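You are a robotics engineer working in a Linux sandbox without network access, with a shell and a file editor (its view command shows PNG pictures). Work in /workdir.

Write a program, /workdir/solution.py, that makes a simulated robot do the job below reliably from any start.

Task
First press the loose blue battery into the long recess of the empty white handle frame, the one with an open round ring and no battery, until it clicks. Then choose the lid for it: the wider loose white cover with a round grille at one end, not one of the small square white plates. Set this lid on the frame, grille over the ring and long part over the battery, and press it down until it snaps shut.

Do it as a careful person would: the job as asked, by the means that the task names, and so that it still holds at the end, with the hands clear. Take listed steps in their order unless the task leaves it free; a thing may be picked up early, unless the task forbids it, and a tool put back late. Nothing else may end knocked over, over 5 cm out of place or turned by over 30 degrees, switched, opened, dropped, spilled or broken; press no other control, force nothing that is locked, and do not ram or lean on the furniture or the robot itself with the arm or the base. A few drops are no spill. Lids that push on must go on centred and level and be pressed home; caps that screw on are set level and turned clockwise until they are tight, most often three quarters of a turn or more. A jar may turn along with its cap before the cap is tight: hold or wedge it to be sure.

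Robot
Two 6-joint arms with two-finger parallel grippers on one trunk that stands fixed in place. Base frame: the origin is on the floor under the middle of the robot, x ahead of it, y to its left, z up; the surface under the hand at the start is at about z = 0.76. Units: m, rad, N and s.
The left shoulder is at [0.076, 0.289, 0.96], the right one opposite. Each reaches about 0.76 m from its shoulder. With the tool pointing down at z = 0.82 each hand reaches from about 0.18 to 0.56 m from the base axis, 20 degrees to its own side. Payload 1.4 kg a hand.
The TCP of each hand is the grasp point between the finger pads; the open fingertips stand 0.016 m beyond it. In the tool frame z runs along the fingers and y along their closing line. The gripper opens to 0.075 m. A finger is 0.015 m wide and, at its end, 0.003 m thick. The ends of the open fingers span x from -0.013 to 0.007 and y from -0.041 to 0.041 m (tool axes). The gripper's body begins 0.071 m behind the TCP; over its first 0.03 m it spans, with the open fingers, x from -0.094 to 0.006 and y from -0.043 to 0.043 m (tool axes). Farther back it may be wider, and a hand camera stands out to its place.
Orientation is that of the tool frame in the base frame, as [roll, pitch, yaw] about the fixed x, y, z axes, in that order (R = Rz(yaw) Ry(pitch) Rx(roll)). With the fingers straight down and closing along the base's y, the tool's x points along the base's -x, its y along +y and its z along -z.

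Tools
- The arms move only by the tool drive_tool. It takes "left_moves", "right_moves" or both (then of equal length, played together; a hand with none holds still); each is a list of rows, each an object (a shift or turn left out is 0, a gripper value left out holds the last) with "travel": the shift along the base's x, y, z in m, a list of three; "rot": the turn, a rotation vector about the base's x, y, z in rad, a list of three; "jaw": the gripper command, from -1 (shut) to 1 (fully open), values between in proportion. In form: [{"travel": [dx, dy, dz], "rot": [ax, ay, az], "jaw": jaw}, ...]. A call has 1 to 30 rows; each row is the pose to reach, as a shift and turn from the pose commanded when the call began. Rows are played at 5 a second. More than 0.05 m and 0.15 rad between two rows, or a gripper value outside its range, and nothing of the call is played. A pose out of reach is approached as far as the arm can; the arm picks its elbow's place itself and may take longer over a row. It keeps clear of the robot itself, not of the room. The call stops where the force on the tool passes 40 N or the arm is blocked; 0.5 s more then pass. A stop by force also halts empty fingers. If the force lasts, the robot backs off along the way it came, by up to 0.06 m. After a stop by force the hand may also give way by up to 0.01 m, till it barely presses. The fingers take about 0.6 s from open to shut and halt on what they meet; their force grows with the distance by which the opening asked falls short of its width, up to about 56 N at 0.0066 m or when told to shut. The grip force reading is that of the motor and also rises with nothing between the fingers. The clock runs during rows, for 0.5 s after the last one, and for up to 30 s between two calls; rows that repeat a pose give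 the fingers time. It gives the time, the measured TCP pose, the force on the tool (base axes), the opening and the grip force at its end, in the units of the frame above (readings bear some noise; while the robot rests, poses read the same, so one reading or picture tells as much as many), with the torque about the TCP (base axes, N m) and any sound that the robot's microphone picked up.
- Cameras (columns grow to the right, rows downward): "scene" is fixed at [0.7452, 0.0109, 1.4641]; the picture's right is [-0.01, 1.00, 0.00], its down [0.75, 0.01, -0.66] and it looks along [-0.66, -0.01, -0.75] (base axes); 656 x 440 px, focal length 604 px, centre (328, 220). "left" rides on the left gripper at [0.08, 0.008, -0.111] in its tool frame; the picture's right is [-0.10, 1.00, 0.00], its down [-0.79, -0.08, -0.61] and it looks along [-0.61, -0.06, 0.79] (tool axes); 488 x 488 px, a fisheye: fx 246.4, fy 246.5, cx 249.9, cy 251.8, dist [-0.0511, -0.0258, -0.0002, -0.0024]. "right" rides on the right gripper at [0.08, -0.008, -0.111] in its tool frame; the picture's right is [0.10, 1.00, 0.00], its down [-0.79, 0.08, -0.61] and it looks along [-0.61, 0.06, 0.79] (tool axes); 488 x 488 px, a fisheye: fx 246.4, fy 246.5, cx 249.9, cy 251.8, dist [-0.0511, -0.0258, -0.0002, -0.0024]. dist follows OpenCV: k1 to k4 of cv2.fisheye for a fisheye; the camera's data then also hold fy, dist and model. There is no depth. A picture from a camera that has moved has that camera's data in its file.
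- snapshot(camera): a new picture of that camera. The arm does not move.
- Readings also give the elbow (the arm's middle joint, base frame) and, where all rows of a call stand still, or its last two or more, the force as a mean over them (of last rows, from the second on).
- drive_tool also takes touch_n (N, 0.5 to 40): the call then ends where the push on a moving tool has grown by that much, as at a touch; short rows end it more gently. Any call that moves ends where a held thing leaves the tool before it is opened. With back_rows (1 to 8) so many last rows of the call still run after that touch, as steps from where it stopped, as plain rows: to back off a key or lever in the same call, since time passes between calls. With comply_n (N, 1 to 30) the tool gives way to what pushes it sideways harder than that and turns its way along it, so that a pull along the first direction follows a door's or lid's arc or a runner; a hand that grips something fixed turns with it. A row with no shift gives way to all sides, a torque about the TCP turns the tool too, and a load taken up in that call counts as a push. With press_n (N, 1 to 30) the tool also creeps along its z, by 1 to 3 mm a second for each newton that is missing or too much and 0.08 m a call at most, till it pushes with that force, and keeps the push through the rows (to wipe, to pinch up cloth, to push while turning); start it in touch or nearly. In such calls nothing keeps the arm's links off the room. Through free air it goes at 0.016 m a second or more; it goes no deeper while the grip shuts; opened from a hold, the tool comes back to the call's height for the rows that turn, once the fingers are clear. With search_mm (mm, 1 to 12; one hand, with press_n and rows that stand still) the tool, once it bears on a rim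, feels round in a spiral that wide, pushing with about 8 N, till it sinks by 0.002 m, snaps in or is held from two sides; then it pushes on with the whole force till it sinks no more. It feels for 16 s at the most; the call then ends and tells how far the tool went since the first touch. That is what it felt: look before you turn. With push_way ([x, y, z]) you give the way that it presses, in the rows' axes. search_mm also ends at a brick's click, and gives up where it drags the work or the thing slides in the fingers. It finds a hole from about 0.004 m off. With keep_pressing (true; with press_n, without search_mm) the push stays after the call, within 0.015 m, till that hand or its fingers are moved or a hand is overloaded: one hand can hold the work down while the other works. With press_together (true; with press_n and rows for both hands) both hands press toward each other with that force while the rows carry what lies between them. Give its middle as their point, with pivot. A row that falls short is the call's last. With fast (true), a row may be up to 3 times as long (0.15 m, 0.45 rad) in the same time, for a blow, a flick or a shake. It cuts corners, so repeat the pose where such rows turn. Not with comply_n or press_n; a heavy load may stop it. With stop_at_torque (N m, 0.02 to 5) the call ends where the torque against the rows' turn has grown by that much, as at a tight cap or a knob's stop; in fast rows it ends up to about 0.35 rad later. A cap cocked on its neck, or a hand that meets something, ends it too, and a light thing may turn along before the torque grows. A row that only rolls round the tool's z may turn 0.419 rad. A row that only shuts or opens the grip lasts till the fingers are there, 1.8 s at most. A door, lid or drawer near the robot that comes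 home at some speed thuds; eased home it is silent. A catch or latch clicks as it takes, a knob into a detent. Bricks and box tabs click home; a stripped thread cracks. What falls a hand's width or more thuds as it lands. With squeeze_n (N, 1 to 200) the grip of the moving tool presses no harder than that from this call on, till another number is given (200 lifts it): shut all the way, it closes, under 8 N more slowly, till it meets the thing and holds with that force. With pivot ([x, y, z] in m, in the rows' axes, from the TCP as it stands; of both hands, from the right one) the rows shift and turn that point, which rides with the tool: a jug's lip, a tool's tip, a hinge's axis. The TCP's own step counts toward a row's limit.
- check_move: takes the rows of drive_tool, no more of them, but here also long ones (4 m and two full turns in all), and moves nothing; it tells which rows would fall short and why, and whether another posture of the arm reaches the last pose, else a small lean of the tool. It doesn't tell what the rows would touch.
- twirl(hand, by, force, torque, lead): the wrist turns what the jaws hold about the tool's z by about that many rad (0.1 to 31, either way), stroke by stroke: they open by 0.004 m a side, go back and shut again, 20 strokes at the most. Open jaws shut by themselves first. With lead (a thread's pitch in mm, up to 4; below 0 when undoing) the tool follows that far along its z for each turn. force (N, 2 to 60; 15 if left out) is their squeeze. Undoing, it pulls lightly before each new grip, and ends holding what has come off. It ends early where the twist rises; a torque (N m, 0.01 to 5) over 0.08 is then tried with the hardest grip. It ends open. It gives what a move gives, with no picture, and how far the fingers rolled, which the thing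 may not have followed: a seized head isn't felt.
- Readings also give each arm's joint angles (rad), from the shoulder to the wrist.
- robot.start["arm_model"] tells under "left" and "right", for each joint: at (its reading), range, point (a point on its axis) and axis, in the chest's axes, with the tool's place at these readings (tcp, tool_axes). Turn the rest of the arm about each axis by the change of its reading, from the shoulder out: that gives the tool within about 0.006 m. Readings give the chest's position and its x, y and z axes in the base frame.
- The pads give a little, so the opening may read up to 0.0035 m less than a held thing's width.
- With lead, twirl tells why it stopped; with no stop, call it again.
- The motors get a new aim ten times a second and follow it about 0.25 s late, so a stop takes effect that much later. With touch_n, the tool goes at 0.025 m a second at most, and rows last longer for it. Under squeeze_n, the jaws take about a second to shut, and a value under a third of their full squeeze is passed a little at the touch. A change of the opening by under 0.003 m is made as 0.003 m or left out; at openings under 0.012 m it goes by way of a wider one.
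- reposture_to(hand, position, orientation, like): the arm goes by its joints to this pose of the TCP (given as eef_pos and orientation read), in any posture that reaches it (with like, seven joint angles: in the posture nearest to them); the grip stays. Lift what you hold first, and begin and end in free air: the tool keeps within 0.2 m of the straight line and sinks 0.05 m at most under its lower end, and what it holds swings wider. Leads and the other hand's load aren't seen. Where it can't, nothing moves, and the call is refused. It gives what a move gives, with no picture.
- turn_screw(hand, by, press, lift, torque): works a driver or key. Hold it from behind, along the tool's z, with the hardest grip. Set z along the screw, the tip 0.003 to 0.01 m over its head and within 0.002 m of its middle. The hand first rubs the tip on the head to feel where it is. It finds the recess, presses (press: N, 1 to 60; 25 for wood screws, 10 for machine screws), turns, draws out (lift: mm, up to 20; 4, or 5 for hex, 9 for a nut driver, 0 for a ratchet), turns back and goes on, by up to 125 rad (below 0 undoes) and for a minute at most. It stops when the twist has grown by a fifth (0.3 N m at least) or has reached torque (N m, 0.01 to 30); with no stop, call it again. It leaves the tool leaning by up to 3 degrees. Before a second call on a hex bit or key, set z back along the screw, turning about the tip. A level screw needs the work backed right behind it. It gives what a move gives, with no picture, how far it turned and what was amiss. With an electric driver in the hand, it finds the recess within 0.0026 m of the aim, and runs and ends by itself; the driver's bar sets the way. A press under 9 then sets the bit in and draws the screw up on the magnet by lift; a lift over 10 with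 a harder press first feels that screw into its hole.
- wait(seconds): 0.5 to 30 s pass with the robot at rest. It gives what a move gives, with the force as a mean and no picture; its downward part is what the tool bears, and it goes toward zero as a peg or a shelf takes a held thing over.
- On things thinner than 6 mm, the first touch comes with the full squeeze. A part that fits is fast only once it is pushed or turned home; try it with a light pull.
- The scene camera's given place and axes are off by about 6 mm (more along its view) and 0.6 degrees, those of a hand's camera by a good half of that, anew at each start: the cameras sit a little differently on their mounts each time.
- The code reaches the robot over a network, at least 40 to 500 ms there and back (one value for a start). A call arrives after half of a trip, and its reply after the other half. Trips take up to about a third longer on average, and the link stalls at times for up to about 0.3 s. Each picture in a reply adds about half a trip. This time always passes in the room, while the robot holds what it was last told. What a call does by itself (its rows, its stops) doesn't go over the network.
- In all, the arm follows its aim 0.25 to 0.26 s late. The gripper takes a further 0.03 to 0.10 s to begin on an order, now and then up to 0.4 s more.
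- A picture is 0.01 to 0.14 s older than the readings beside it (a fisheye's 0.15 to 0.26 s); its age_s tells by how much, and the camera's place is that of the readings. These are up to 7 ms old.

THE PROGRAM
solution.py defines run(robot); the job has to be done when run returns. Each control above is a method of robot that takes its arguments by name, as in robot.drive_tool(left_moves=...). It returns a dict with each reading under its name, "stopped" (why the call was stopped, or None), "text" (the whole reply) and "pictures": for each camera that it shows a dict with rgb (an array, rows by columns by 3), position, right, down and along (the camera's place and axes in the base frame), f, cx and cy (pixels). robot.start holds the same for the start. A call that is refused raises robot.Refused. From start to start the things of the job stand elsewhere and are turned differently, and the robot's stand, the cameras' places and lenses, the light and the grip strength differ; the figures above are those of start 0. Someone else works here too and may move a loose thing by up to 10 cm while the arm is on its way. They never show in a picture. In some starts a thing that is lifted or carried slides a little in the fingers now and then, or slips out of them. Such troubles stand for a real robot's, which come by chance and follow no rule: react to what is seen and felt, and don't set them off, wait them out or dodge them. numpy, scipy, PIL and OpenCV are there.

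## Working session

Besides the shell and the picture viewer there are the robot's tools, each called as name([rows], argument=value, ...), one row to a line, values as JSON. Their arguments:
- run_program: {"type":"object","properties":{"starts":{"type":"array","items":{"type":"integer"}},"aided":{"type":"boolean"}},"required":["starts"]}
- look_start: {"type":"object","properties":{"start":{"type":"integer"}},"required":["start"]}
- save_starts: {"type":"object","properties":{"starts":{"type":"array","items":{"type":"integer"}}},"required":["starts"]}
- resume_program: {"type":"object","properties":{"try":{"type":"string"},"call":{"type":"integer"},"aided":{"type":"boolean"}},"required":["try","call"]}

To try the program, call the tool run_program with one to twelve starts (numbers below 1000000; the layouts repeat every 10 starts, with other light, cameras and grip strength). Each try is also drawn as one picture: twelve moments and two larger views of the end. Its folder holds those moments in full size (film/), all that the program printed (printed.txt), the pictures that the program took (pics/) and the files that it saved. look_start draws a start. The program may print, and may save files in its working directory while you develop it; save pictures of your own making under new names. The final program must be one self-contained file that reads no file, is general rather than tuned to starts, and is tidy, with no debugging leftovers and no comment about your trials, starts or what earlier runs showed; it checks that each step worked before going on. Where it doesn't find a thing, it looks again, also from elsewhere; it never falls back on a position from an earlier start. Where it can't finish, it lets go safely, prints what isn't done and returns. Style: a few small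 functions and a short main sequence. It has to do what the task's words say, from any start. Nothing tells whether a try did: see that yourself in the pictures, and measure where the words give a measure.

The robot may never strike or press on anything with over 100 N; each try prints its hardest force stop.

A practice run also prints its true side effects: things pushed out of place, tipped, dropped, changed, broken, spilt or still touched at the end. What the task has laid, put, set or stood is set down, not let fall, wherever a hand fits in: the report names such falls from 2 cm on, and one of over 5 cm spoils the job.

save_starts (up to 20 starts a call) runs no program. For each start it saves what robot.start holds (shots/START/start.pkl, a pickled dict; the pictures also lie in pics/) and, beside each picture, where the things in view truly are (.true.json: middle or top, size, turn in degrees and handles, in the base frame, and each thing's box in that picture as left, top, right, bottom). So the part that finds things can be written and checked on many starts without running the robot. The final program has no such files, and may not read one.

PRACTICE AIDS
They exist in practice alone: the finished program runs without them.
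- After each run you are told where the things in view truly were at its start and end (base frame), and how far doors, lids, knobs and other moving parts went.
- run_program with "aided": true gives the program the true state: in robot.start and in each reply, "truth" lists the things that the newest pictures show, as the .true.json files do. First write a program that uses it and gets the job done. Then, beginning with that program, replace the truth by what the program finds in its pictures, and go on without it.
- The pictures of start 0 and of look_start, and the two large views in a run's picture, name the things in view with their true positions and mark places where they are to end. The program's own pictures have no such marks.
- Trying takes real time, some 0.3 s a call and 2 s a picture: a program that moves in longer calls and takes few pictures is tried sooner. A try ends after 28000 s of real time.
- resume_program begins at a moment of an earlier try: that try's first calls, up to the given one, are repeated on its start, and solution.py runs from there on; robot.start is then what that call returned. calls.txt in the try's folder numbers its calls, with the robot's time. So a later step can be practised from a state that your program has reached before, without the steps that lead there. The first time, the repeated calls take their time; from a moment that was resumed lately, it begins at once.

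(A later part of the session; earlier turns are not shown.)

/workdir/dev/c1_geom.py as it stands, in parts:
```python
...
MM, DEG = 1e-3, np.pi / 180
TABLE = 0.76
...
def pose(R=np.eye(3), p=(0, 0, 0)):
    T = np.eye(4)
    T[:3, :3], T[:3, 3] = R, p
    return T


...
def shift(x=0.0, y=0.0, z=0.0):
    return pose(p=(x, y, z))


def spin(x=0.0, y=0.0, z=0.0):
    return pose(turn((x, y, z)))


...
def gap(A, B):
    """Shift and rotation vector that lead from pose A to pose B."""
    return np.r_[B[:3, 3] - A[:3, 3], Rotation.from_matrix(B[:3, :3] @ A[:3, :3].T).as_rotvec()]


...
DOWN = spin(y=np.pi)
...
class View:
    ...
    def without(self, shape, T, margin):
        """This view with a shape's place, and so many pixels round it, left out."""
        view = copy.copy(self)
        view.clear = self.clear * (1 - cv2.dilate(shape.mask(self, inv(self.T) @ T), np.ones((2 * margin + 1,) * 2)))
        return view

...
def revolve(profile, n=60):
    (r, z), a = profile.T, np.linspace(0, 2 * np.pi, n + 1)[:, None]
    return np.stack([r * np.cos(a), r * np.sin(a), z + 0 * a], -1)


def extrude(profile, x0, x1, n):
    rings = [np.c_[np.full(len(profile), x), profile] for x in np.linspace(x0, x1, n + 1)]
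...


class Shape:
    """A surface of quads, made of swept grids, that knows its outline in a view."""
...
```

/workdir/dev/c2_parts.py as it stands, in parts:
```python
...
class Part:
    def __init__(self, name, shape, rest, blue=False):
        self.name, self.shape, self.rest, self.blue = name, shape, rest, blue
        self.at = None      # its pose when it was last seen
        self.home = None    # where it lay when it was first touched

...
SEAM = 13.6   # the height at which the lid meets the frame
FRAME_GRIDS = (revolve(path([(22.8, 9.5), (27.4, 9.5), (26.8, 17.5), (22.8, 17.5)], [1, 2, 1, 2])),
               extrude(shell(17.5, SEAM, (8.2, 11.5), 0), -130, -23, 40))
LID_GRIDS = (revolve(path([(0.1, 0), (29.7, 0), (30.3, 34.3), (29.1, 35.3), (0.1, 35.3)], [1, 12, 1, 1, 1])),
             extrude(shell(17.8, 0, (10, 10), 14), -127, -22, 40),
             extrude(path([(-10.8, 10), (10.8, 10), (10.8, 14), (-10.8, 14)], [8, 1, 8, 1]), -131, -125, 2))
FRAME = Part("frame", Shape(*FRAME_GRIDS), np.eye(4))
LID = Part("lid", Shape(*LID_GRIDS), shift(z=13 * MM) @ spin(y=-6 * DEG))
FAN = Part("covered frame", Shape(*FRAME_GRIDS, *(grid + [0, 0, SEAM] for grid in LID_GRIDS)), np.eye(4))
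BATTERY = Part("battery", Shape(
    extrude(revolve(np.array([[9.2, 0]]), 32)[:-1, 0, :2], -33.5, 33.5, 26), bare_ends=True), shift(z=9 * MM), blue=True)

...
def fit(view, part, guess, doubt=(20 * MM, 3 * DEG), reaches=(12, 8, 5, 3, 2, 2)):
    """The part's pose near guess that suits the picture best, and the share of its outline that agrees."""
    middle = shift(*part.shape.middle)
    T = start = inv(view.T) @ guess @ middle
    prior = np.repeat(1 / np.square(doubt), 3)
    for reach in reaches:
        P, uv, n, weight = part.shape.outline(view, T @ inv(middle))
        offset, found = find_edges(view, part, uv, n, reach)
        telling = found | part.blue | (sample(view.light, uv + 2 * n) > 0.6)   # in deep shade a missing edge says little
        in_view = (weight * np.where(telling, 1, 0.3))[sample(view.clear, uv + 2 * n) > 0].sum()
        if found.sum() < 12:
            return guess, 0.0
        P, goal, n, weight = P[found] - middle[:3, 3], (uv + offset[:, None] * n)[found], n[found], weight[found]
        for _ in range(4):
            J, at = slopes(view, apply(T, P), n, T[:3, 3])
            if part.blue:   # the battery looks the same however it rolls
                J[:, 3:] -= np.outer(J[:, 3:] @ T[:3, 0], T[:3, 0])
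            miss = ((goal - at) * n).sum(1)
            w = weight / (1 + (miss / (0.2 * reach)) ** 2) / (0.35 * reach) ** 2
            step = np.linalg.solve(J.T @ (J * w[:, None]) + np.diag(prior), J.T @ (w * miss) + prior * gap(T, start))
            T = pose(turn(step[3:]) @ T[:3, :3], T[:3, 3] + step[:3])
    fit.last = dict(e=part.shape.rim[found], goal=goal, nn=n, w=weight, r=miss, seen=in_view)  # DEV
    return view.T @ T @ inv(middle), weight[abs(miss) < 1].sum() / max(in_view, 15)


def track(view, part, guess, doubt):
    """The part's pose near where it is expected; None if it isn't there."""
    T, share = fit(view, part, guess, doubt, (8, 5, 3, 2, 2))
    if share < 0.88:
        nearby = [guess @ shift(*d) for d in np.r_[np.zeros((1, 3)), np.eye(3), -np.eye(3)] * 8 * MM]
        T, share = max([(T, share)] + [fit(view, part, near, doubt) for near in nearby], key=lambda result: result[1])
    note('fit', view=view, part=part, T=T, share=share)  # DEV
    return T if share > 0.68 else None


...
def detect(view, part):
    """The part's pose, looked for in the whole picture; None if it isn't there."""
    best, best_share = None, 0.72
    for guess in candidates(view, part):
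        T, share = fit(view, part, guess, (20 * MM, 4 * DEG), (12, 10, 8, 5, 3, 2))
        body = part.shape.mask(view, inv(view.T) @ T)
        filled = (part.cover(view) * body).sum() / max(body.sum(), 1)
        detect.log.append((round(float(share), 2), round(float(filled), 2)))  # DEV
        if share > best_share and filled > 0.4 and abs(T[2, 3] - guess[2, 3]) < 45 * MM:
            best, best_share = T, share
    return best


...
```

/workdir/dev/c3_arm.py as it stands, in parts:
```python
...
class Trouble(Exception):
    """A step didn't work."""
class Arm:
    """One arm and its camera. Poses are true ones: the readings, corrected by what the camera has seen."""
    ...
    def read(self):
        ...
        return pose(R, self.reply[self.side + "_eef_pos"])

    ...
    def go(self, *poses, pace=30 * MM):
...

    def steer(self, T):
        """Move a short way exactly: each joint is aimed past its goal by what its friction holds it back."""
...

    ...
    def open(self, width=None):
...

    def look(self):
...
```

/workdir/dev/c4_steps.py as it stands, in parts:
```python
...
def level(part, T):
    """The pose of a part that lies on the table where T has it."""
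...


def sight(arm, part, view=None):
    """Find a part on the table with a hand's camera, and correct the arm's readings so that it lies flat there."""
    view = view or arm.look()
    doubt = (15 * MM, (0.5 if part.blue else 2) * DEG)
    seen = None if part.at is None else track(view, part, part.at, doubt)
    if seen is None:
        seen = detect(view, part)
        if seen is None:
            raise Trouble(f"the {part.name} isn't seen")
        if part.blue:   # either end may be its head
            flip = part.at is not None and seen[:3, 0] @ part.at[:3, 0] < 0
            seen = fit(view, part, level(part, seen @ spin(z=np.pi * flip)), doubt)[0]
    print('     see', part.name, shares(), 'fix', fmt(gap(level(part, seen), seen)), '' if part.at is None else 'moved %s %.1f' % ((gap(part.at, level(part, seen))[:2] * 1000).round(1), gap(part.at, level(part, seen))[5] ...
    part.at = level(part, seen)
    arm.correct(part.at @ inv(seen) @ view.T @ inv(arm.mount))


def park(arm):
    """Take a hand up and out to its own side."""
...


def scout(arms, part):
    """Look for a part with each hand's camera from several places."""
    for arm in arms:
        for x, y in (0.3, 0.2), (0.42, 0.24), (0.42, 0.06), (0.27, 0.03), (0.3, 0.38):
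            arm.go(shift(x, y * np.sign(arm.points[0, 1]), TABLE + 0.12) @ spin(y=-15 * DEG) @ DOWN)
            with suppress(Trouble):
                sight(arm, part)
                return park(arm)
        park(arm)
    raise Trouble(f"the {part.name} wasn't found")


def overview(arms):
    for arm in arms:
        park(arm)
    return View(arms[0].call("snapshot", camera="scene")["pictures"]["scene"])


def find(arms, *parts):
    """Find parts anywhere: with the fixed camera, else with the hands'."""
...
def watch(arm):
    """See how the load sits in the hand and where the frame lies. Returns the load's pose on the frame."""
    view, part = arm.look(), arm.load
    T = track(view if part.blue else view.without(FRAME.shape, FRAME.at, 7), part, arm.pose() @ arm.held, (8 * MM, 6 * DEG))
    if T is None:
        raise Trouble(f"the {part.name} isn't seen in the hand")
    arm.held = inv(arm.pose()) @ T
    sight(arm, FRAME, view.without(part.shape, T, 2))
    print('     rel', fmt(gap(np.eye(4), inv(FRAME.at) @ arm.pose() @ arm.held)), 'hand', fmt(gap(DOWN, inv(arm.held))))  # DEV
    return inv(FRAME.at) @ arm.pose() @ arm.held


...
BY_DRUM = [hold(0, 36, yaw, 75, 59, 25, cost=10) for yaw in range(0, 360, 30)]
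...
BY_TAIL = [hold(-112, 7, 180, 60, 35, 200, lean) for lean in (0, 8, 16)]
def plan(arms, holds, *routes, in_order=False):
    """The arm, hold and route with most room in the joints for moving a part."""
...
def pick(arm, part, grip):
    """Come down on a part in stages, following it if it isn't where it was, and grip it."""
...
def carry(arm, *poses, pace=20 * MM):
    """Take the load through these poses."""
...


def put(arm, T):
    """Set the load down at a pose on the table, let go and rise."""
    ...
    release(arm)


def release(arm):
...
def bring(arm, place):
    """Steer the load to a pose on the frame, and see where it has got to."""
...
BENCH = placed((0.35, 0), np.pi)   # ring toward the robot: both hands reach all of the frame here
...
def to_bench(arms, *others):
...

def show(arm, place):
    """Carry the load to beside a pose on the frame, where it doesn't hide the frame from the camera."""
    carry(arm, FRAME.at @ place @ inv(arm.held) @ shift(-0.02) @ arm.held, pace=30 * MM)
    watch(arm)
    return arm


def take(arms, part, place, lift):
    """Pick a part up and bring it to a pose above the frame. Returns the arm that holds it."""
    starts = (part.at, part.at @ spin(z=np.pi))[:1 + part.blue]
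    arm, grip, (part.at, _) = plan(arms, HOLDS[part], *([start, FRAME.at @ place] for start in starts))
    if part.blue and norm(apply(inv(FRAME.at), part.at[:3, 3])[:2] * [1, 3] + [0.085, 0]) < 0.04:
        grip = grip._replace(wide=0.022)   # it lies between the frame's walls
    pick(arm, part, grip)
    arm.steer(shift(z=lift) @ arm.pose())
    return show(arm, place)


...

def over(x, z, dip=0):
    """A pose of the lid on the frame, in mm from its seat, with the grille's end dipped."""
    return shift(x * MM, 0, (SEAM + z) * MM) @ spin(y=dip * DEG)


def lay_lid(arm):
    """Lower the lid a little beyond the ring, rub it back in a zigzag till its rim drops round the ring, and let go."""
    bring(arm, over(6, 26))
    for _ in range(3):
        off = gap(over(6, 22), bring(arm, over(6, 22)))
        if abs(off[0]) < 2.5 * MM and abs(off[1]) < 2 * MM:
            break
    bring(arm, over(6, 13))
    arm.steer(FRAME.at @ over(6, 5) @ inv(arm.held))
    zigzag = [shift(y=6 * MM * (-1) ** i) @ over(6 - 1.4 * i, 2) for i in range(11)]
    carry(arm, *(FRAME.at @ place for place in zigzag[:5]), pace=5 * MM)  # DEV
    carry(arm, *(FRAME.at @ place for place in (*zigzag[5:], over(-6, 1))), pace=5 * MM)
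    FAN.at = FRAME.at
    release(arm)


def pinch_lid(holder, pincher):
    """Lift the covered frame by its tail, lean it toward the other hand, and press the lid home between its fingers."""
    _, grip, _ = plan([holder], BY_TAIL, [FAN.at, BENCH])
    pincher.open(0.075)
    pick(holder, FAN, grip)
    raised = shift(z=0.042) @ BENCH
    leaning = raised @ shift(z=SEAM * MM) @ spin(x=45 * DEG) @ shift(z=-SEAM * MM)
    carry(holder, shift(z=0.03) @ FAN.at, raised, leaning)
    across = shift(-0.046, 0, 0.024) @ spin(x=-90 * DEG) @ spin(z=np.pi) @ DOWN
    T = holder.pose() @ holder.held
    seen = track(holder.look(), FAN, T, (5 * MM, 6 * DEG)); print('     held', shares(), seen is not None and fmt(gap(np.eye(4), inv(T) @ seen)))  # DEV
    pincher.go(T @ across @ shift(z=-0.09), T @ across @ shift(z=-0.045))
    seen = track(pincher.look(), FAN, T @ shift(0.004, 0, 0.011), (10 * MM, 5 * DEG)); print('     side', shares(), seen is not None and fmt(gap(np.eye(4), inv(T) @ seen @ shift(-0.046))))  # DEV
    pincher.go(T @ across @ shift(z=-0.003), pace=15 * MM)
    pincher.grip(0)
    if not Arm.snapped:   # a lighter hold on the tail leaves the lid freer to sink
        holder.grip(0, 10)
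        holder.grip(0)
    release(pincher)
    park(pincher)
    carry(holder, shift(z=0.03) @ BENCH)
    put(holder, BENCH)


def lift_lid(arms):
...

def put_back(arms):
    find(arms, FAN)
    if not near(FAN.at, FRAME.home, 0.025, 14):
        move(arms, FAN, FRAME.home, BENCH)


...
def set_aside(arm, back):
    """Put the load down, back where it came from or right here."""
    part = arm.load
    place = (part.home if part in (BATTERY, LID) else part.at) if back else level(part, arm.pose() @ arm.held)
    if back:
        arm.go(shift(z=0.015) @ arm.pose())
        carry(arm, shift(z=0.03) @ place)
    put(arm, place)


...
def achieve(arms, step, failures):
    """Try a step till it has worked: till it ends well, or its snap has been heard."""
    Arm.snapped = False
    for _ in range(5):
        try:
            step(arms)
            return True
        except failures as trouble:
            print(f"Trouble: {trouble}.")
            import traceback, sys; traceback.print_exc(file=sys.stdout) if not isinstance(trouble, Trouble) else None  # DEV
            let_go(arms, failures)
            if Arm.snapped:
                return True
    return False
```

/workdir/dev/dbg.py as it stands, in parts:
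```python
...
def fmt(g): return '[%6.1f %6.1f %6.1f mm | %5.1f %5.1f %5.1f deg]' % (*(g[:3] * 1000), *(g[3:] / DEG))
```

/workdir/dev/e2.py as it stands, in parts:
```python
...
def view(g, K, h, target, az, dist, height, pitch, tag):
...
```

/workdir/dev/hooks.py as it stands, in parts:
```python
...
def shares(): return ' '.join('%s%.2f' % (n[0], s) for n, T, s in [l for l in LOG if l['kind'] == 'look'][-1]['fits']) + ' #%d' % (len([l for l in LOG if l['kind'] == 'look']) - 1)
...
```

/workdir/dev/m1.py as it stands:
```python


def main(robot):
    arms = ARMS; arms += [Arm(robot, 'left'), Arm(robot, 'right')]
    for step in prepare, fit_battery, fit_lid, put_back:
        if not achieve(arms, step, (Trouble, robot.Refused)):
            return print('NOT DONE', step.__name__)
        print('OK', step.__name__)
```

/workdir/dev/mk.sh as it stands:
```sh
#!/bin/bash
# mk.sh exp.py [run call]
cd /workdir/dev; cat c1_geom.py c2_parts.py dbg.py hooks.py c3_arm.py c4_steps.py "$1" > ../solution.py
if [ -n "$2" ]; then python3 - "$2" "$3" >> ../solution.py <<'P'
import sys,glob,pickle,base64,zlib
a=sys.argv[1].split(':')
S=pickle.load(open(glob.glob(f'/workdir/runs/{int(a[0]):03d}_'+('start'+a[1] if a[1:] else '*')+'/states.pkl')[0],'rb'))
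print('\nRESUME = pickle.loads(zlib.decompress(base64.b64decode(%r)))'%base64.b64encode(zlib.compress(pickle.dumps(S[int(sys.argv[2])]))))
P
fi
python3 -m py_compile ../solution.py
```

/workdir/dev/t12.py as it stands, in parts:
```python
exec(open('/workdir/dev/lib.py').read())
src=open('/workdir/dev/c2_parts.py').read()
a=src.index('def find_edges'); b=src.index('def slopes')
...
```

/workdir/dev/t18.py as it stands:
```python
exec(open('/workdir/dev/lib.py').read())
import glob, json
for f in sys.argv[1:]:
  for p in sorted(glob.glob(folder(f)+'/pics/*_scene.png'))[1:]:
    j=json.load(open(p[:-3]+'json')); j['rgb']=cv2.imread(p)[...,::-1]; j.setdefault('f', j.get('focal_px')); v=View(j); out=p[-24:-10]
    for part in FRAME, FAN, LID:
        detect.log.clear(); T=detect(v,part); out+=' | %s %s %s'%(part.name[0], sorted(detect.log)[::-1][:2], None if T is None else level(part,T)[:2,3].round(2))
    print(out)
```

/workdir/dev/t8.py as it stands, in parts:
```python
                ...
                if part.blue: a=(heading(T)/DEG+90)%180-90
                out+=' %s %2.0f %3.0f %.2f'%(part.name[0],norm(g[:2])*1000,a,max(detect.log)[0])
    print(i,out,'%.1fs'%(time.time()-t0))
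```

View /workdir/pics/m0.png

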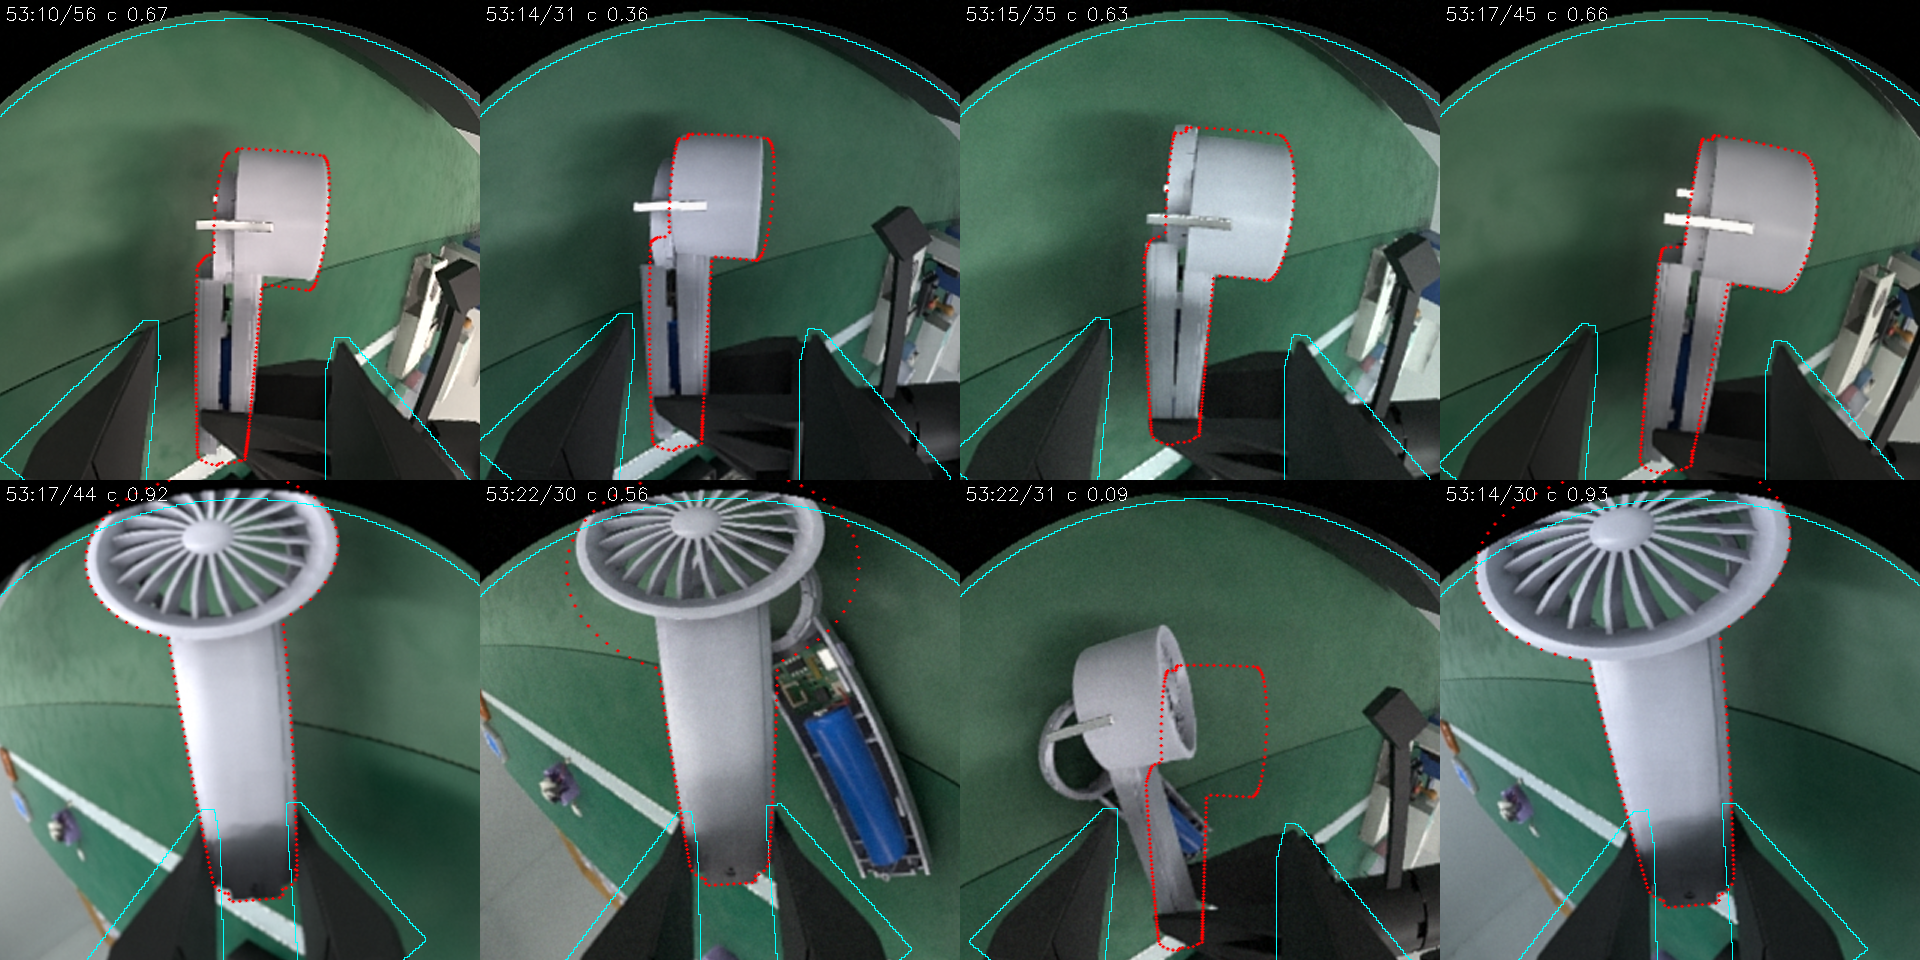

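```bash
cd /workdir; python3 - <<'E'
p='dev/c2_parts.py'; s=open(p).read()
s=s.replace('''    def __init__(self, name, shape, rest, blue=False):
        self.name, self.shape, self.rest, self.blue = name, shape, rest, blue
''','''    def __init__(self, name, shape, rest, least, blue=False):
        self.name, self.shape, self.rest, self.blue = name, shape, rest, blue
        self.least = least  # the least shares of its outline and of its area that a picture has to match
''')
s=s.replace('Shape(*FRAME_GRIDS), np.eye(4))','Shape(*FRAME_GRIDS), np.eye(4), (0.75, 0.4))')
s=s.replace('@ spin(y=-6 * DEG))','@ spin(y=-6 * DEG), (0.65, 0.65))')
s=s.replace('for grid in LID_GRIDS)), np.eye(4))','for grid in LID_GRIDS)), np.eye(4), (0.55, 0.7))')
s=s.replace('''BATTERY = Part("battery", Shape(
    extrude(revolve(np.array([[9.2, 0]]), 32)[:-1, 0, :2], -33.5, 33.5, 26), bare_ends=True), shift(z=9 * MM), blue=True)''',
'''BATTERY = Part("battery", Shape(extrude(revolve(np.array([[9.2, 0]]), 32)[:-1, 0, :2], -33.5, 33.5, 26), bare_ends=True),
               shift(z=9 * MM), (0.72, 0.6), blue=True)''')
s=s.replace('''    """The part's pose near where it is expected; None if it isn't there."""''','''    """Like fit, but from several guesses if the first doesn't lead to a good match."""''')
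s=s.replace("    return T if share > 0.68 else None\n","    return T, share\n")
s=s.replace('''    """The part's pose, looked for in the whole picture; None if it isn't there."""
    best, best_share = None, 0.72
''','''    """The part's pose, looked for in the whole picture, and the share of its outline that agrees; else None and 0."""
    best, best_share = None, 0
''')
s=s.replace("if share > best_share and filled > 0.4 and abs","if share > max(best_share, part.least[0]) and filled > part.least[1] and abs")
s=s.replace("    return best\n","    return best, best_share\n")
open(p,'w').write(s)

p='dev/c4_steps.py'; s=open(p).read()
a=s.index("    seen = None if part.at is None else track"); b=s.index("    print('     see'")
s=s[:a]+'''    seen, share = (None, 0) if part.at is None else track(view, part, part.at, doubt)
    other, other_share = detect(view, part) if share < 0.8 else (None, 0)
    if other_share > share + 0.1:
        seen = other
        if part.blue:   # either end may count as its head
            flip = part.at is not None and other[:3, 0] @ part.at[:3, 0] < 0
            seen = fit(view, part, level(part, other @ spin(z=np.pi * flip)), doubt)[0]
    elif share < 0.55:
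        raise Trouble(f"the {part.name} isn't seen")
'''+s[b:]
s=s.replace("        seen = detect(view, part)\n        print('   find'","        seen, _ = detect(view, part)\n        print('   find'")
s=s.replace('''    T = track(view if part.blue else view.without(FRAME.shape, FRAME.at, 7), part, arm.pose() @ arm.held, (8 * MM, 6 * DEG))
    if T is None:
''','''    apart = view if part.blue else view.without(FRAME.shape, FRAME.at, 7)
    T, share = track(apart, part, arm.pose() @ arm.held, (8 * MM, 6 * DEG))
    if share < 0.6:
''')
a=s.index("def lay_lid(arm):"); b=s.index("def put_back")
s=s[:a]+'''def lay_lid(arm):
    """Lower the lid, grille first, beyond the ring, rub it back in a zigzag till its rim hooks the ring, and let go."""
    bring(arm, over(10, 27))
    for _ in range(3):
        off = gap(over(10, 23), bring(arm, over(10, 23)))
        if abs(off[0]) < 2.5 * MM and abs(off[1]) < 2 * MM:
            break
    bring(arm, over(10, 14))
    arm.steer(FRAME.at @ over(9, 4) @ inv(arm.held))
    zigzag = [shift(y=4 * MM * (-1) ** i) @ over(8 - 1.8 * i, -1) for i in range(8)]
    carry(arm, *(FRAME.at @ place for place in zigzag[:4]), pace=4 * MM)  # DEV
    carry(arm, *(FRAME.at @ place for place in zigzag[4:]), pace=4 * MM)  # DEV
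    carry(arm, *(FRAME.at @ place for place in (over(-5, -2, 3), over(-4, -2, 0))), pace=4 * MM)
    FAN.at = FRAME.at
    release(arm)
    park(arm)


def pinch_lid(holder, pincher):
    """Lift the covered frame by its tail, lean it toward the other hand, and press the lid home between its fingers."""
    _, grip, _ = plan([holder], BY_TAIL, [FAN.at, BENCH])
    pincher.open(0.075)
    pick(holder, FAN, grip)
    raised = shift(z=0.042) @ BENCH
    leaning = raised @ shift(z=SEAM * MM) @ spin(x=45 * DEG) @ shift(z=-SEAM * MM)
    carry(holder, shift(z=0.03) @ FAN.at, raised, leaning)
    across = shift(-0.047, 0, SEAM * MM) @ spin(x=-90 * DEG) @ spin(z=np.pi) @ DOWN
    T = holder.pose() @ holder.held @ shift(z=0.007)
    pincher.go(T @ across @ shift(z=-0.1), T @ across @ shift(z=-0.055))
    seen, share = track(pincher.look(), FAN, T, (15 * MM, 3 * DEG))
    print('     side', shares(), fmt(gap(shift(-0.047), inv(T) @ seen @ shift(-0.047))))  # DEV
    if share < 0.4:
        FAN.at = shift(y=0.12) @ BENCH   # the frame may have fallen: what is left has to go down beside it
        raise Trouble("the lid isn't seen on the frame")
    pincher.go(seen @ across @ shift(z=-0.04), seen @ across @ shift(z=-0.003), pace=15 * MM)
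    pincher.grip(0)
    if not Arm.snapped:   # a lighter hold on the tail leaves the lid freer to sink
        holder.grip(0, 10)
        holder.grip(0)
    release(pincher)
    park(pincher)
    carry(holder, shift(z=0.03) @ BENCH)
    put(holder, BENCH)


def take_lid_off(arms):
    find(arms, FAN)
    arm, grip, _ = plan(arms, BY_DRUM, [FAN.at, LID.home])
    pick(arm, FAN, grip)
    arm.load, arm.held, FAN.at = LID, arm.held @ over(0, 0, 0), None
    set_aside(arm, back=True)


def fit_lid(arms):
    if FAN.at is not None and not detect(overview(arms), FRAME)[1]:
        take_lid_off(arms)
    find(arms, FRAME, LID)
    to_bench(arms, LID)
    lay_lid(take(arms, LID, over(10, 33), 0.036))
    pinch_lid(*arms)
    if not Arm.snapped:
        raise Trouble("the lid didn't snap")


'''+s[b:]
s=s.replace("def over(x, z, dip=0):","def over(x, z, dip=7):")
s=s.replace('''def show(arm, place):
    """Carry the load to beside a pose on the frame, where it doesn't hide the frame from the camera."""
    carry(arm, FRAME.at @ place @ inv(arm.held) @ shift(-0.02) @ arm.held, pace=30 * MM)
    watch(arm)
    return arm


''','').replace('''    return show(arm, place)
''','''    carry(arm, FRAME.at @ place @ inv(arm.held) @ shift(-0.02) @ arm.held, pace=30 * MM)   # not hiding the frame
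    watch(arm)
    return arm
''')
s=s.replace("arm.go(shift(z=0.015) @ arm.pose())\n        carry(arm, shift(z=0.03) @ place)","arm.go(shift(z=0.02) @ arm.pose())\n        carry(arm, shift(z=0.03) @ place)")
s=s.replace("    for _ in range(5):\n        try:","    for _ in range(4):\n        try:")
open(p,'w').write(s)
for p in 'dev/t8.py','dev/t18.py':
    s=open(p).read(); s=s.replace("T=detect(v,part);","T=detect(v,part)[0];").replace("'%s %2.0f %3.0f %.2f'","X").replace("max(detect.log)[0])","max(detect.log)[0]); out+=' %.2f'%max(detect.log)[1]"); open(p,'w').write(s)
E
python3 dev/t8.py | cut -c1-260; python3 dev/t18.py 53:17 | cut -c1-200; bash dev/mk.sh m1.py; cp $(ls runs/053_start17/pics/*scene.png | sed -n 5p) pics/m0.png
```

```text
0  | f  8   1 0.95 0.65 l  7   0 0.95 0.87 b  3  -1 0.99 1.00 | f 14  -3 0.96 0.78 l NONE [(0.67, 0.24), (0.4, 0.33), (0.36, 0.15)] b 17  -2 0.99 0.98 | f 13   3 0.98 0.80 l  9   1 0.93 0.93 b 17  -3 0.98 0.85 3.4s
1  | f 12  -0 0.95 0.72 l 10   1 1.00 0.90 b 10  -0 1.00 0.99 | f 15  -5 0.98 0.87 l NONE [(0.58, 0.18), (0.65, 0.24), (0.42, 0.16)] b 25  -4 0.98 0.98 | f 14   0 0.93 0.72 l 11  -1 0.98 0.91 b 22   1 0.97 0.87 3.4s
2  | f  3   1 0.97 0.68 l 10  -0 0.92 0.80 b  4  -1 0.99 0.99 | f 16  -0 0.93 0.67 l 10   6 0.83 0.76 b 17  -1 0.99 0.98 | f 13   2 0.99 0.69 l  8   2 0.99 0.90 b 23  -2 0.97 0.89 3.4s
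3  | f 13  -0 1.00 0.70 l 11   0 1.00 0.87 b  5  -1 0.98 0.97 | f 17  -5 0.96 0.69 l 37  -6 0.95 0.84 b  6  -5 0.99 0.99 | f 20  -1 0.97 0.77 l 19  -2 0.95 0.95 b 43  -3 1.00 0.96 3.4s
4  | f  7   0 0.97 0.61 l 10  -0 0.97 0.81 b 13  -0 1.00 0.93 | f  9   1 0.98 0.81 l 14   1 0.97 0.79 b  7   1 0.97 0.91 | f 41   3 0.84 0.70 l 21   4 0.78 0.83 b 37  -1 0.98 0.78 3.4s
5  | f  9   1 0.99 0.66 l 10  -0 0.95 0.81 b  3  -0 0.99 0.93 | f  9  -1 0.97 0.76 l 14  -0 0.96 0.88 b  4  -2 1.00 0.99 | f 17  -2 0.94 0.76 l 17  -1 0.96 0.91 b 42  -0 0.99 0.95 3.4s
6  | f 10  -0 0.98 0.71 l 11  -0 1.00 0.88 b 15  -1 0.98 0.97 | f  9   1 0.97 0.64 l 11   7 0.89 0.73 b NONE [(0.32, 0.24), (0.8, 0.56), (0.82, 0.54)] | f  4  -0 0.94 0.91 l  3  -1 1.00 0.94 b 16  -2 0.99 0.95 3.4s
7  | f 15  -1 0.97 0.67 l 13   1 0.98 0.82 b 21   0 0.97 0.99 | f 12   1 0.93 0.79 l NONE [(0.3, 0.1), (0.32, 0.21), (0.63, 0.4)] b 12  -0 0.98 0.98 | f 18  -2 0.96 0.78 l 21  -1 0.91 0.87 b 19  -4 0.97 0.95 3.4s
8  | f  9  -0 0.96 0.72 l 13   0 1.00 0.89 b 19  -0 1.00 1.00 | f  7  -0 0.97 0.78 l 10   8 0.85 0.79 b  6   0 0.98 0.99 | f 25  -3 0.98 0.76 l NONE [(0.6, 0.14), (0.22, -0.14), (0.24, -0.12)] b 34  -1 0.95 0.90 3.4s
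9  | f 15   2 0.94 0.73 l  7  -0 0.99 0.88 b  4  -1 1.00 0.99 | f 15  -0 0.94 0.75 l 12   7 0.83 0.76 b 12  -1 0.99 0.99 | f 12  -1 1.00 0.72 l 10   1 0.93 0.91 b 17  -2 0.99 0.97 3.4s
10  | f  6   1 0.87 0.64 l  7   0 0.98 0.85 b 10  -1 0.97 0.97 | f 19  -2 0.97 0.74 l NONE [(0.65, 0.19), (0.28, 0.1), (0.31, 0.2)] b 17  -1 0.99 0.99 | f  4   2 0.98 0.71 l  4   1 0.99 0.89 b  8  -1 0.97 0.82 3.3s
11  | f  4   0 0.97 0.68 l  2   2 0.99 0.87 b 10   1 0.99 1.00 | f 16  -5 0.97 0.76 l NONE [(0.53, 0.21), (0.54, 0.19), (0.44, 0.31)] b 24  -4 0.97 0.99 | f 16  -0 0.98 0.76 l 13  -1 0.95 0.85 b 30  -2 0.98 0.87 3.4s
12  | f 11  -1 0.98 0.69 l 12  -0 0.92 0.84 b  9  -1 1.00 1.00 | f 19  -0 0.94 0.64 l 14   7 0.82 0.76 b 18  -1 0.99 0.99 | f 17   2 0.97 0.75 l 14   2 0.96 0.92 b 29  -3 0.97 0.90 3.4s
13  | f 17  -1 0.93 0.79 l 12  -1 0.98 0.93 b 17  -2 0.99 0.99 | f 12  -5 0.96 0.72 l 33  -6 0.97 0.90 b 10  -6 0.99 0.99 | f NONE [(0.13, 0.53), (0.47, 0.4), (0.49, 0.51)] l 15  -1 0.92 0.95 b 33  -2 1.00 0.99 3.3s
14  | f  8   0 0.91 0.84 l 20   0 0.94 0.93 b 12   0 0.92 0.99 | f  7   2 0.97 0.79 l 12   1 0.95 0.90 b  6   1 0.99 0.99 | f 44   4 1.00 0.78 l 25   5 0.93 0.76 b 45   2 0.85 0.88 3.4s
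15  | f  5   0 0.98 0.62 l  4   1 0.94 0.83 b  9   0 1.01 1.00 | f 14  -2 0.93 0.67 l 19  -0 0.93 0.82 b  8  -1 0.99 0.99 | f 16  -2 0.96 0.67 l 17  -1 0.89 0.88 b 39  -3 0.99 0.96 3.4s
16  | f  6   0 0.95 0.63 l  8   1 0.94 0.82 b  4   0 0.98 0.98 | f  6   1 0.94 0.69 l 12   1 0.90 0.77 b  8  -1 0.81 0.24 | f  7  -1 0.89 0.76 l  5  -1 0.88 0.86 b 12   0 0.97 0.91 3.6s
17  | f 11  -0 0.95 0.82 l 11   1 0.90 0.90 b 24  -2 0.97 0.92 | f 11   1 0.95 0.96 l  9  -0 0.99 0.91 b 11  -0 0.96 0.99 | f 11  -2 0.97 0.67 l 14  -2 1.00 0.91 b 28  -4 1.00 0.93 3.5s
18  | f  9   2 0.92 0.79 l  7   1 0.93 0.88 b 16   0 0.99 0.99 | f  9   0 0.89 0.69 l  6   1 0.99 0.86 b 11   0 0.98 0.92 | f 28  -3 0.95 0.83 l NONE [(0.7, 0.24), (0.35, -0.0), (0.31, 0.22)] b 37  -1 0.94 0.93 3.6s
19  | f 20   1 0.94 0.74 l 21   0 0.93 0.88 b 14  -1 0.96 0.97 | f 16  -0 0.98 0.76 l 13   8 0.86 0.79 b 13  -1 0.99 1.00 | f  7   0 0.96 0.77 l  7   0 0.88 0.92 b 25  -3 0.98 0.88 3.5s
art17/pics/006 | f [(0.94, 0.76), (0.44, 0.39)] [ 0.27 -0.07] | c [(0.73, 0.22), (0.36, -0.05)] None | l [(0.66, 0.23), (0.29, -0.03)] None
art17/pics/045 | f [(0.96, 0.77), (0.18, 0.46)] [0.3  0.01] | c [(0.59, 0.12), (0.39, 0.32)] None | l [(0.56, 0.16), (0.4, 0.31)] None
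art17/pics/090 | f [(0.94, 0.75), (0.15, 0.44)] [0.3  0.01] | c [(0.59, 0.11), (0.42, 0.3)] None | l [(0.53, 0.15), (0.4, 0.3)] None
art17/pics/105 | f [(0.97, 0.74), (0.15, 0.44)] [0.3  0.01] | c [(0.59, 0.11), (0.41, 0.28)] None | l [(0.55, 0.16), (0.41, 0.29)] None
art17/pics/151 | f [(0.18, 0.44), (0.13, 0.21)] None | c [(0.64, 0.86), (0.32, 0.79)] [0.3  0.01] | l [(0.53, 0.85), (0.26, -0.0)] None
art17/pics/188 | f [(0.18, 0.53), (0.15, 0.42)] None | c [(0.83, 0.88), (0.38, 0.65)] [0.29 0.01] | l [(0.51, 0.88), (0.34, 0.18)] None
art17/pics/206 | f [(0.31, 0.91), (0.21, 0.54)] None | c [(0.77, 0.85), (0.19, 0.6)] [ 0.26 -0.09] | l [(0.8, 0.88), (0.36, 0.71)] [ 0.26 -0.09]
art17/pics/207 | f [(0.34, 0.9), (0.21, 0.54)] None | c [(0.79, 0.86), (0.18, 0.58)] [ 0.26 -0.09] | l [(0.81, 0.87), (0.38, 0.7)] [ 0.26 -0.09]
```

View /workdir/pics/m0.png

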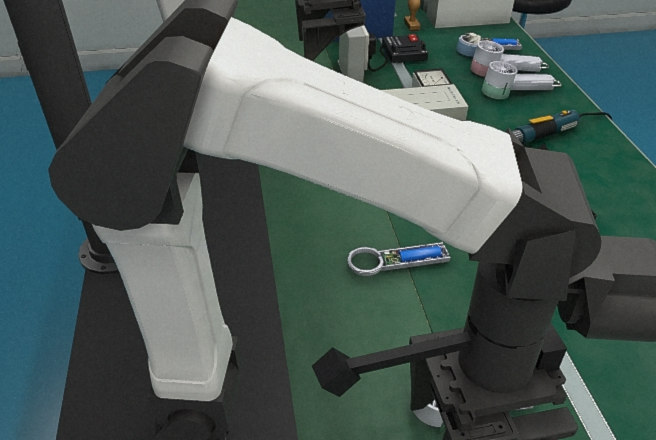

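```bash
cd /workdir; python3 - <<'E'
p='dev/c4_steps.py'; s=open(p).read()
a=s.index("def scout("); b=s.index("def overview(")
s=s[:a]+'''def scout(arms, part):
    """Look for a part with each hand's camera from several places."""
    for (x, y), arm in product(((0.3, 0.25), (0.3, 0.06), (0.42, 0.24), (0.42, 0.06), (0.3, 0.38)), arms):
        arm.go(shift(x, y * np.sign(arm.points[0, 1]), TABLE + 0.13) @ spin(y=-10 * DEG) @ DOWN, pace=40 * MM)
        with suppress(Trouble):
            sight(arm, part)
        park(arm)
        if part.at is not None:
            return
    raise Trouble(f"the {part.name} wasn't found")


'''+s[b:]
open(p,'w').write(s)
E
bash dev/mk.sh m1.py; cat > dev/sum.sh <<'E'
#!/bin/bash
# sum.sh run : the lid laying and the pinch in short
f() { sed 's/ t *[0-9.]* [lr] p\[[^]]*\]//; s/ b\[[^r]*/ /; s/ \+/ /g; s/\[ /[/g; s/\. / /g; s/\.\]/]/g; s/ \]/]/g' | cut -c1-100; }
for d in /workdir/runs/$(printf %03d $1)_start${2:-*}; do echo == $d | sed 's/.workdir.runs.//'
awk '/ w5[4-9]\.[0-9] .* r\[/ {a[n++]=$0; next} /rel|see frame/ {next} n>6 && / w7[0-9]/ {for(i=n-5;i<n;i++) print a[i]; print} {n=0}' $d/out.txt | f
grep -A2 "side " $d/out.txt | f; grep Trouble $d/out.txt | cut -c1-100
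done
E
```

```text
(no output)
```

run_program(starts=[10,11,14,15], aided=true)

```text
start 10: the program ran to its end; ended at 292 s after 146 calls; force stops 0; side effects: none; picture: runs/054_start10/film.png
truly, at the start (base frame, m): handle frame middle [0.338, -0.043, 0.771], turned -103.0 degrees; rear shell middle [0.387, -0.2, 0.779], turned 90.0 degrees; battery cell middle [0.335, 0.17, 0.769], turned 90.0 degrees; screw tray middle [0.619, 0.028, 0.773], turned 94.0 degrees; screw tray middle [0.638, 0.115, 0.773], turned 96.0 degrees; driver bit middle [0.623, 0.315, 0.778], turned to 0.0 degrees (shut 0.0, open 360.0); vane wheel middle [0.438, 0.47, 0.783], turned to 0.0 degrees (shut 0.0, open 360.0); fan rotor middle [0.588, -0.422, 0.793], turned to 0.0 degrees (shut 0.0, open 360.0); motor housing middle [0.588, -0.422, 0.773], turned -135.0 degrees
truly, at the end (base frame, m): handle frame middle [0.339, -0.065, 0.771], turned -106.0 degrees; motor plug middle [0.535, -0.379, 0.763], turned -130.0 degrees; motor lead middle [0.555, -0.392, 0.775]; air speed tester middle [0.497, 0.508, 0.778], turned 90.0 degrees; rear shell middle [0.34, -0.065, 0.784], turned -106.0 degrees; fan rotor middle [0.588, -0.422, 0.793], turned to 0.0 degrees (shut 0.0, open 360.0); motor housing middle [0.588, -0.422, 0.773], turned -135.0 degrees; driver bit middle [0.623, 0.315, 0.778], turned to 0.0 degrees (shut 0.0, open 360.0); cell charger cord middle [0.484, 0.7, 0.769]; cooling plate middle [0.669, -0.451, 0.762], turned 82.0 degrees
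truly, parts that move: driver bit turns from 0 (shut) to 360 (open) degrees: 0 at the start, 0 to 0 on the way, 0 at the end; vane wheel turns from 0 (shut) to 360 (open) degrees: 0 at the start, 0 to 0 on the way, 0 at the end; fan rotor turns from 0 (shut) to 360 (open) degrees: 0 at the start, 0 to 0 on the way, 0 at the end; fan rotor turns from 0 (shut) to 360 (open) degrees: 0 at the start, 0 to 0 on the way, 0 at the end; fan rotor turns from 0 (shut) to 360 (open) degrees: 0 at the start, 0 to 0 on the way, 0 at the end; driver lever turns from 0 (shut) to 7 (open) degrees: -0 at the start, -0 to -0 on the way, -0 at the end; fan button slides from 0 (shut) to 1 (open) mm: -0 at the start, -0 to -0 on the way, -0 at the end
OK prepare
OK fit_battery
OK fit_lid
OK put_back

start 11: the program ran to its end; ended at 269 s after 152 calls; force stops 0; side effects: none; picture: runs/054_start11/film.png
truly, at the start (base frame, m): handle frame middle [0.275, 0.013, 0.771], turned -50.0 degrees; rear shell middle [0.437, -0.2, 0.779], turned 90.0 degrees; battery cell middle [0.385, 0.17, 0.769], turned 90.0 degrees; vane wheel middle [0.488, 0.47, 0.783], turned to 0.0 degrees (shut 0.0, open 360.0); screw tray middle [0.669, 0.028, 0.773], turned 94.0 degrees; screw tray middle [0.688, 0.115, 0.773], turned 96.0 degrees
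truly, at the end (base frame, m): handle frame middle [0.272, 0.056, 0.771], turned -48.0 degrees; rear shell middle [0.274, 0.057, 0.784], turned -48.0 degrees; air speed tester middle [0.547, 0.508, 0.778], turned 90.0 degrees; cell charger plug middle [0.488, 0.66, 0.83], turned 90.0 degrees; fan rotor middle [0.638, -0.422, 0.793], turned to 0.0 degrees (shut 0.0, open 360.0); motor housing middle [0.638, -0.422, 0.773], turned -135.0 degrees
truly, parts that move: vane wheel turns from 0 (shut) to 360 (open) degrees: 0 at the start, 0 to 0 on the way, 0 at the end; fan rotor turns from 0 (shut) to 360 (open) degrees: 0 at the start, 0 to 0 on the way, 0 at the end; fan rotor turns from 0 (shut) to 360 (open) degrees: 0 at the start, 0 to 0 on the way, 0 at the end; fan rotor turns from 0 (shut) to 360 (open) degrees: 0 at the start, 0 to 0 on the way, 0 at the end; fan button slides from 0 (shut) to 1 (open) mm: -0 at the start, -0 to -0 on the way, -0 at the end; driver bit turns from 0 (shut) to 360 (open) degrees: 0 at the start, 0 to 0 on the way, 0 at the end
OK prepare
OK fit_battery
OK fit_lid
OK put_back

start 14: the program ran to its end; ended at 691 s after 319 calls; force stops 0; side effects: none; picture: runs/054_start14/film.png
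truly, at the start (base frame, m): handle frame middle [0.255, 0.049, 0.771], turned 83.0 degrees; battery cell middle [0.335, 0.17, 0.769], turned 90.0 degrees; rear shell middle [0.387, -0.2, 0.779], turned 90.0 degrees; screw tray middle [0.619, 0.028, 0.773], turned 94.0 degrees; screw tray middle [0.638, 0.115, 0.773], turned 96.0 degrees; vane wheel middle [0.438, 0.47, 0.783], turned to 0.0 degrees (shut 0.0, open 360.0); motor lead middle [0.555, -0.392, 0.775]
truly, at the end (base frame, m): handle frame middle [0.259, 0.044, 0.771], turned 83.0 degrees; vane wheel middle [0.438, 0.47, 0.783], turned to 0.0 degrees (shut 0.0, open 360.0); motor lead middle [0.555, -0.392, 0.775]; air speed tester middle [0.497, 0.508, 0.778], turned 90.0 degrees; rear shell middle [0.258, 0.044, 0.784], turned 83.0 degrees; fan rotor middle [0.588, -0.422, 0.793], turned to 0.0 degrees (shut 0.0, open 360.0); motor housing middle [0.588, -0.422, 0.773], turned -135.0 degrees; driver bit middle [0.623, 0.315, 0.778], turned to 0.0 degrees (shut 0.0, open 360.0); cooling plate middle [0.669, -0.451, 0.762], turned 82.0 degrees
truly, parts that move: vane wheel turns from 0 (shut) to 360 (open) degrees: 0 at the start, 0 to 0 on the way, 0 at the end; fan rotor turns from 0 (shut) to 360 (open) degrees: 0 at the start, 0 to 0 on the way, 0 at the end; driver bit turns from 0 (shut) to 360 (open) degrees: 0 at the start, 0 to 0 on the way, 0 at the end; fan button slides from 0 (shut) to 1 (open) mm: -0 at the start, -0 to -0 on the way, -0 at the end; fan rotor turns from 0 (shut) to 360 (open) degrees: 0 at the start, 0 to 0 on the way, 0 at the end; fan rotor turns from 0 (shut) to 360 (open) degrees: 0 at the start, 0 to 0 on the way, 0 at the end; driver lever turns from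 0 (shut) to 7 (open) degrees: -0 at the start, -0 to -0 on the way, -0 at the end
OK prepare
OK fit_battery
OK fit_lid
Trouble: the covered frame didn't get to its place.
Trouble: the covered frame didn't get to its place.
Trouble: the covered frame didn't get to its place.
Trouble: the covered frame didn't get to its place.
NOT DONE put_back

start 15: the program ran to its end; ended at 233 s after 130 calls; force stops 0; side effects: none; picture: runs/054_start15/film.png
truly, at the start (base frame, m): handle frame middle [0.332, 0.045, 0.771], turned -13.0 degrees; rear shell middle [0.387, -0.15, 0.779], turned 90.0 degrees; battery cell middle [0.335, 0.22, 0.769], turned 90.0 degrees; screw tray middle [0.619, 0.078, 0.773], turned 94.0 degrees; screw tray middle [0.638, 0.165, 0.773], turned 96.0 degrees
truly, at the end (base frame, m): handle frame middle [0.332, 0.043, 0.771], turned -13.0 degrees; motor plug middle [0.535, -0.329, 0.763], turned -130.0 degrees; motor lead middle [0.556, -0.342, 0.775]; rear shell middle [0.332, 0.044, 0.784], turned -13.0 degrees; fan rotor middle [0.588, -0.372, 0.793], turned to 0.0 degrees (shut 0.0, open 360.0); air speed tester middle [0.496, 0.558, 0.778], turned 90.0 degrees; motor housing middle [0.588, -0.372, 0.773], turned -135.0 degrees; driver bit middle [0.623, 0.365, 0.778], turned to 0.0 degrees (shut 0.0, open 360.0); cooling plate middle [0.669, -0.401, 0.762], turned 82.0 degrees; screw tray middle [0.638, 0.165, 0.773], turned 96.0 degrees
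truly, parts that move: vane wheel turns from 0 (shut) to 360 (open) degrees: 0 at the start, 0 to 0 on the way, 0 at the end; fan rotor turns from 0 (shut) to 360 (open) degrees: 0 at the start, 0 to 0 on the way, 0 at the end; driver bit turns from 0 (shut) to 360 (open) degrees: 0 at the start, 0 to 0 on the way, 0 at the end; fan rotor turns from 0 (shut) to 360 (open) degrees: 0 at the start, 0 to 0 on the way, 0 at the end; fan rotor turns from 0 (shut) to 360 (open) degrees: 0 at the start, 0 to 0 on the way, 0 at the end; fan button slides from 0 (shut) to 1 (open) mm: -0 at the start, -0 to -0 on the way, -0 at the end
OK prepare
OK fit_battery
OK fit_lid
OK put_back
```

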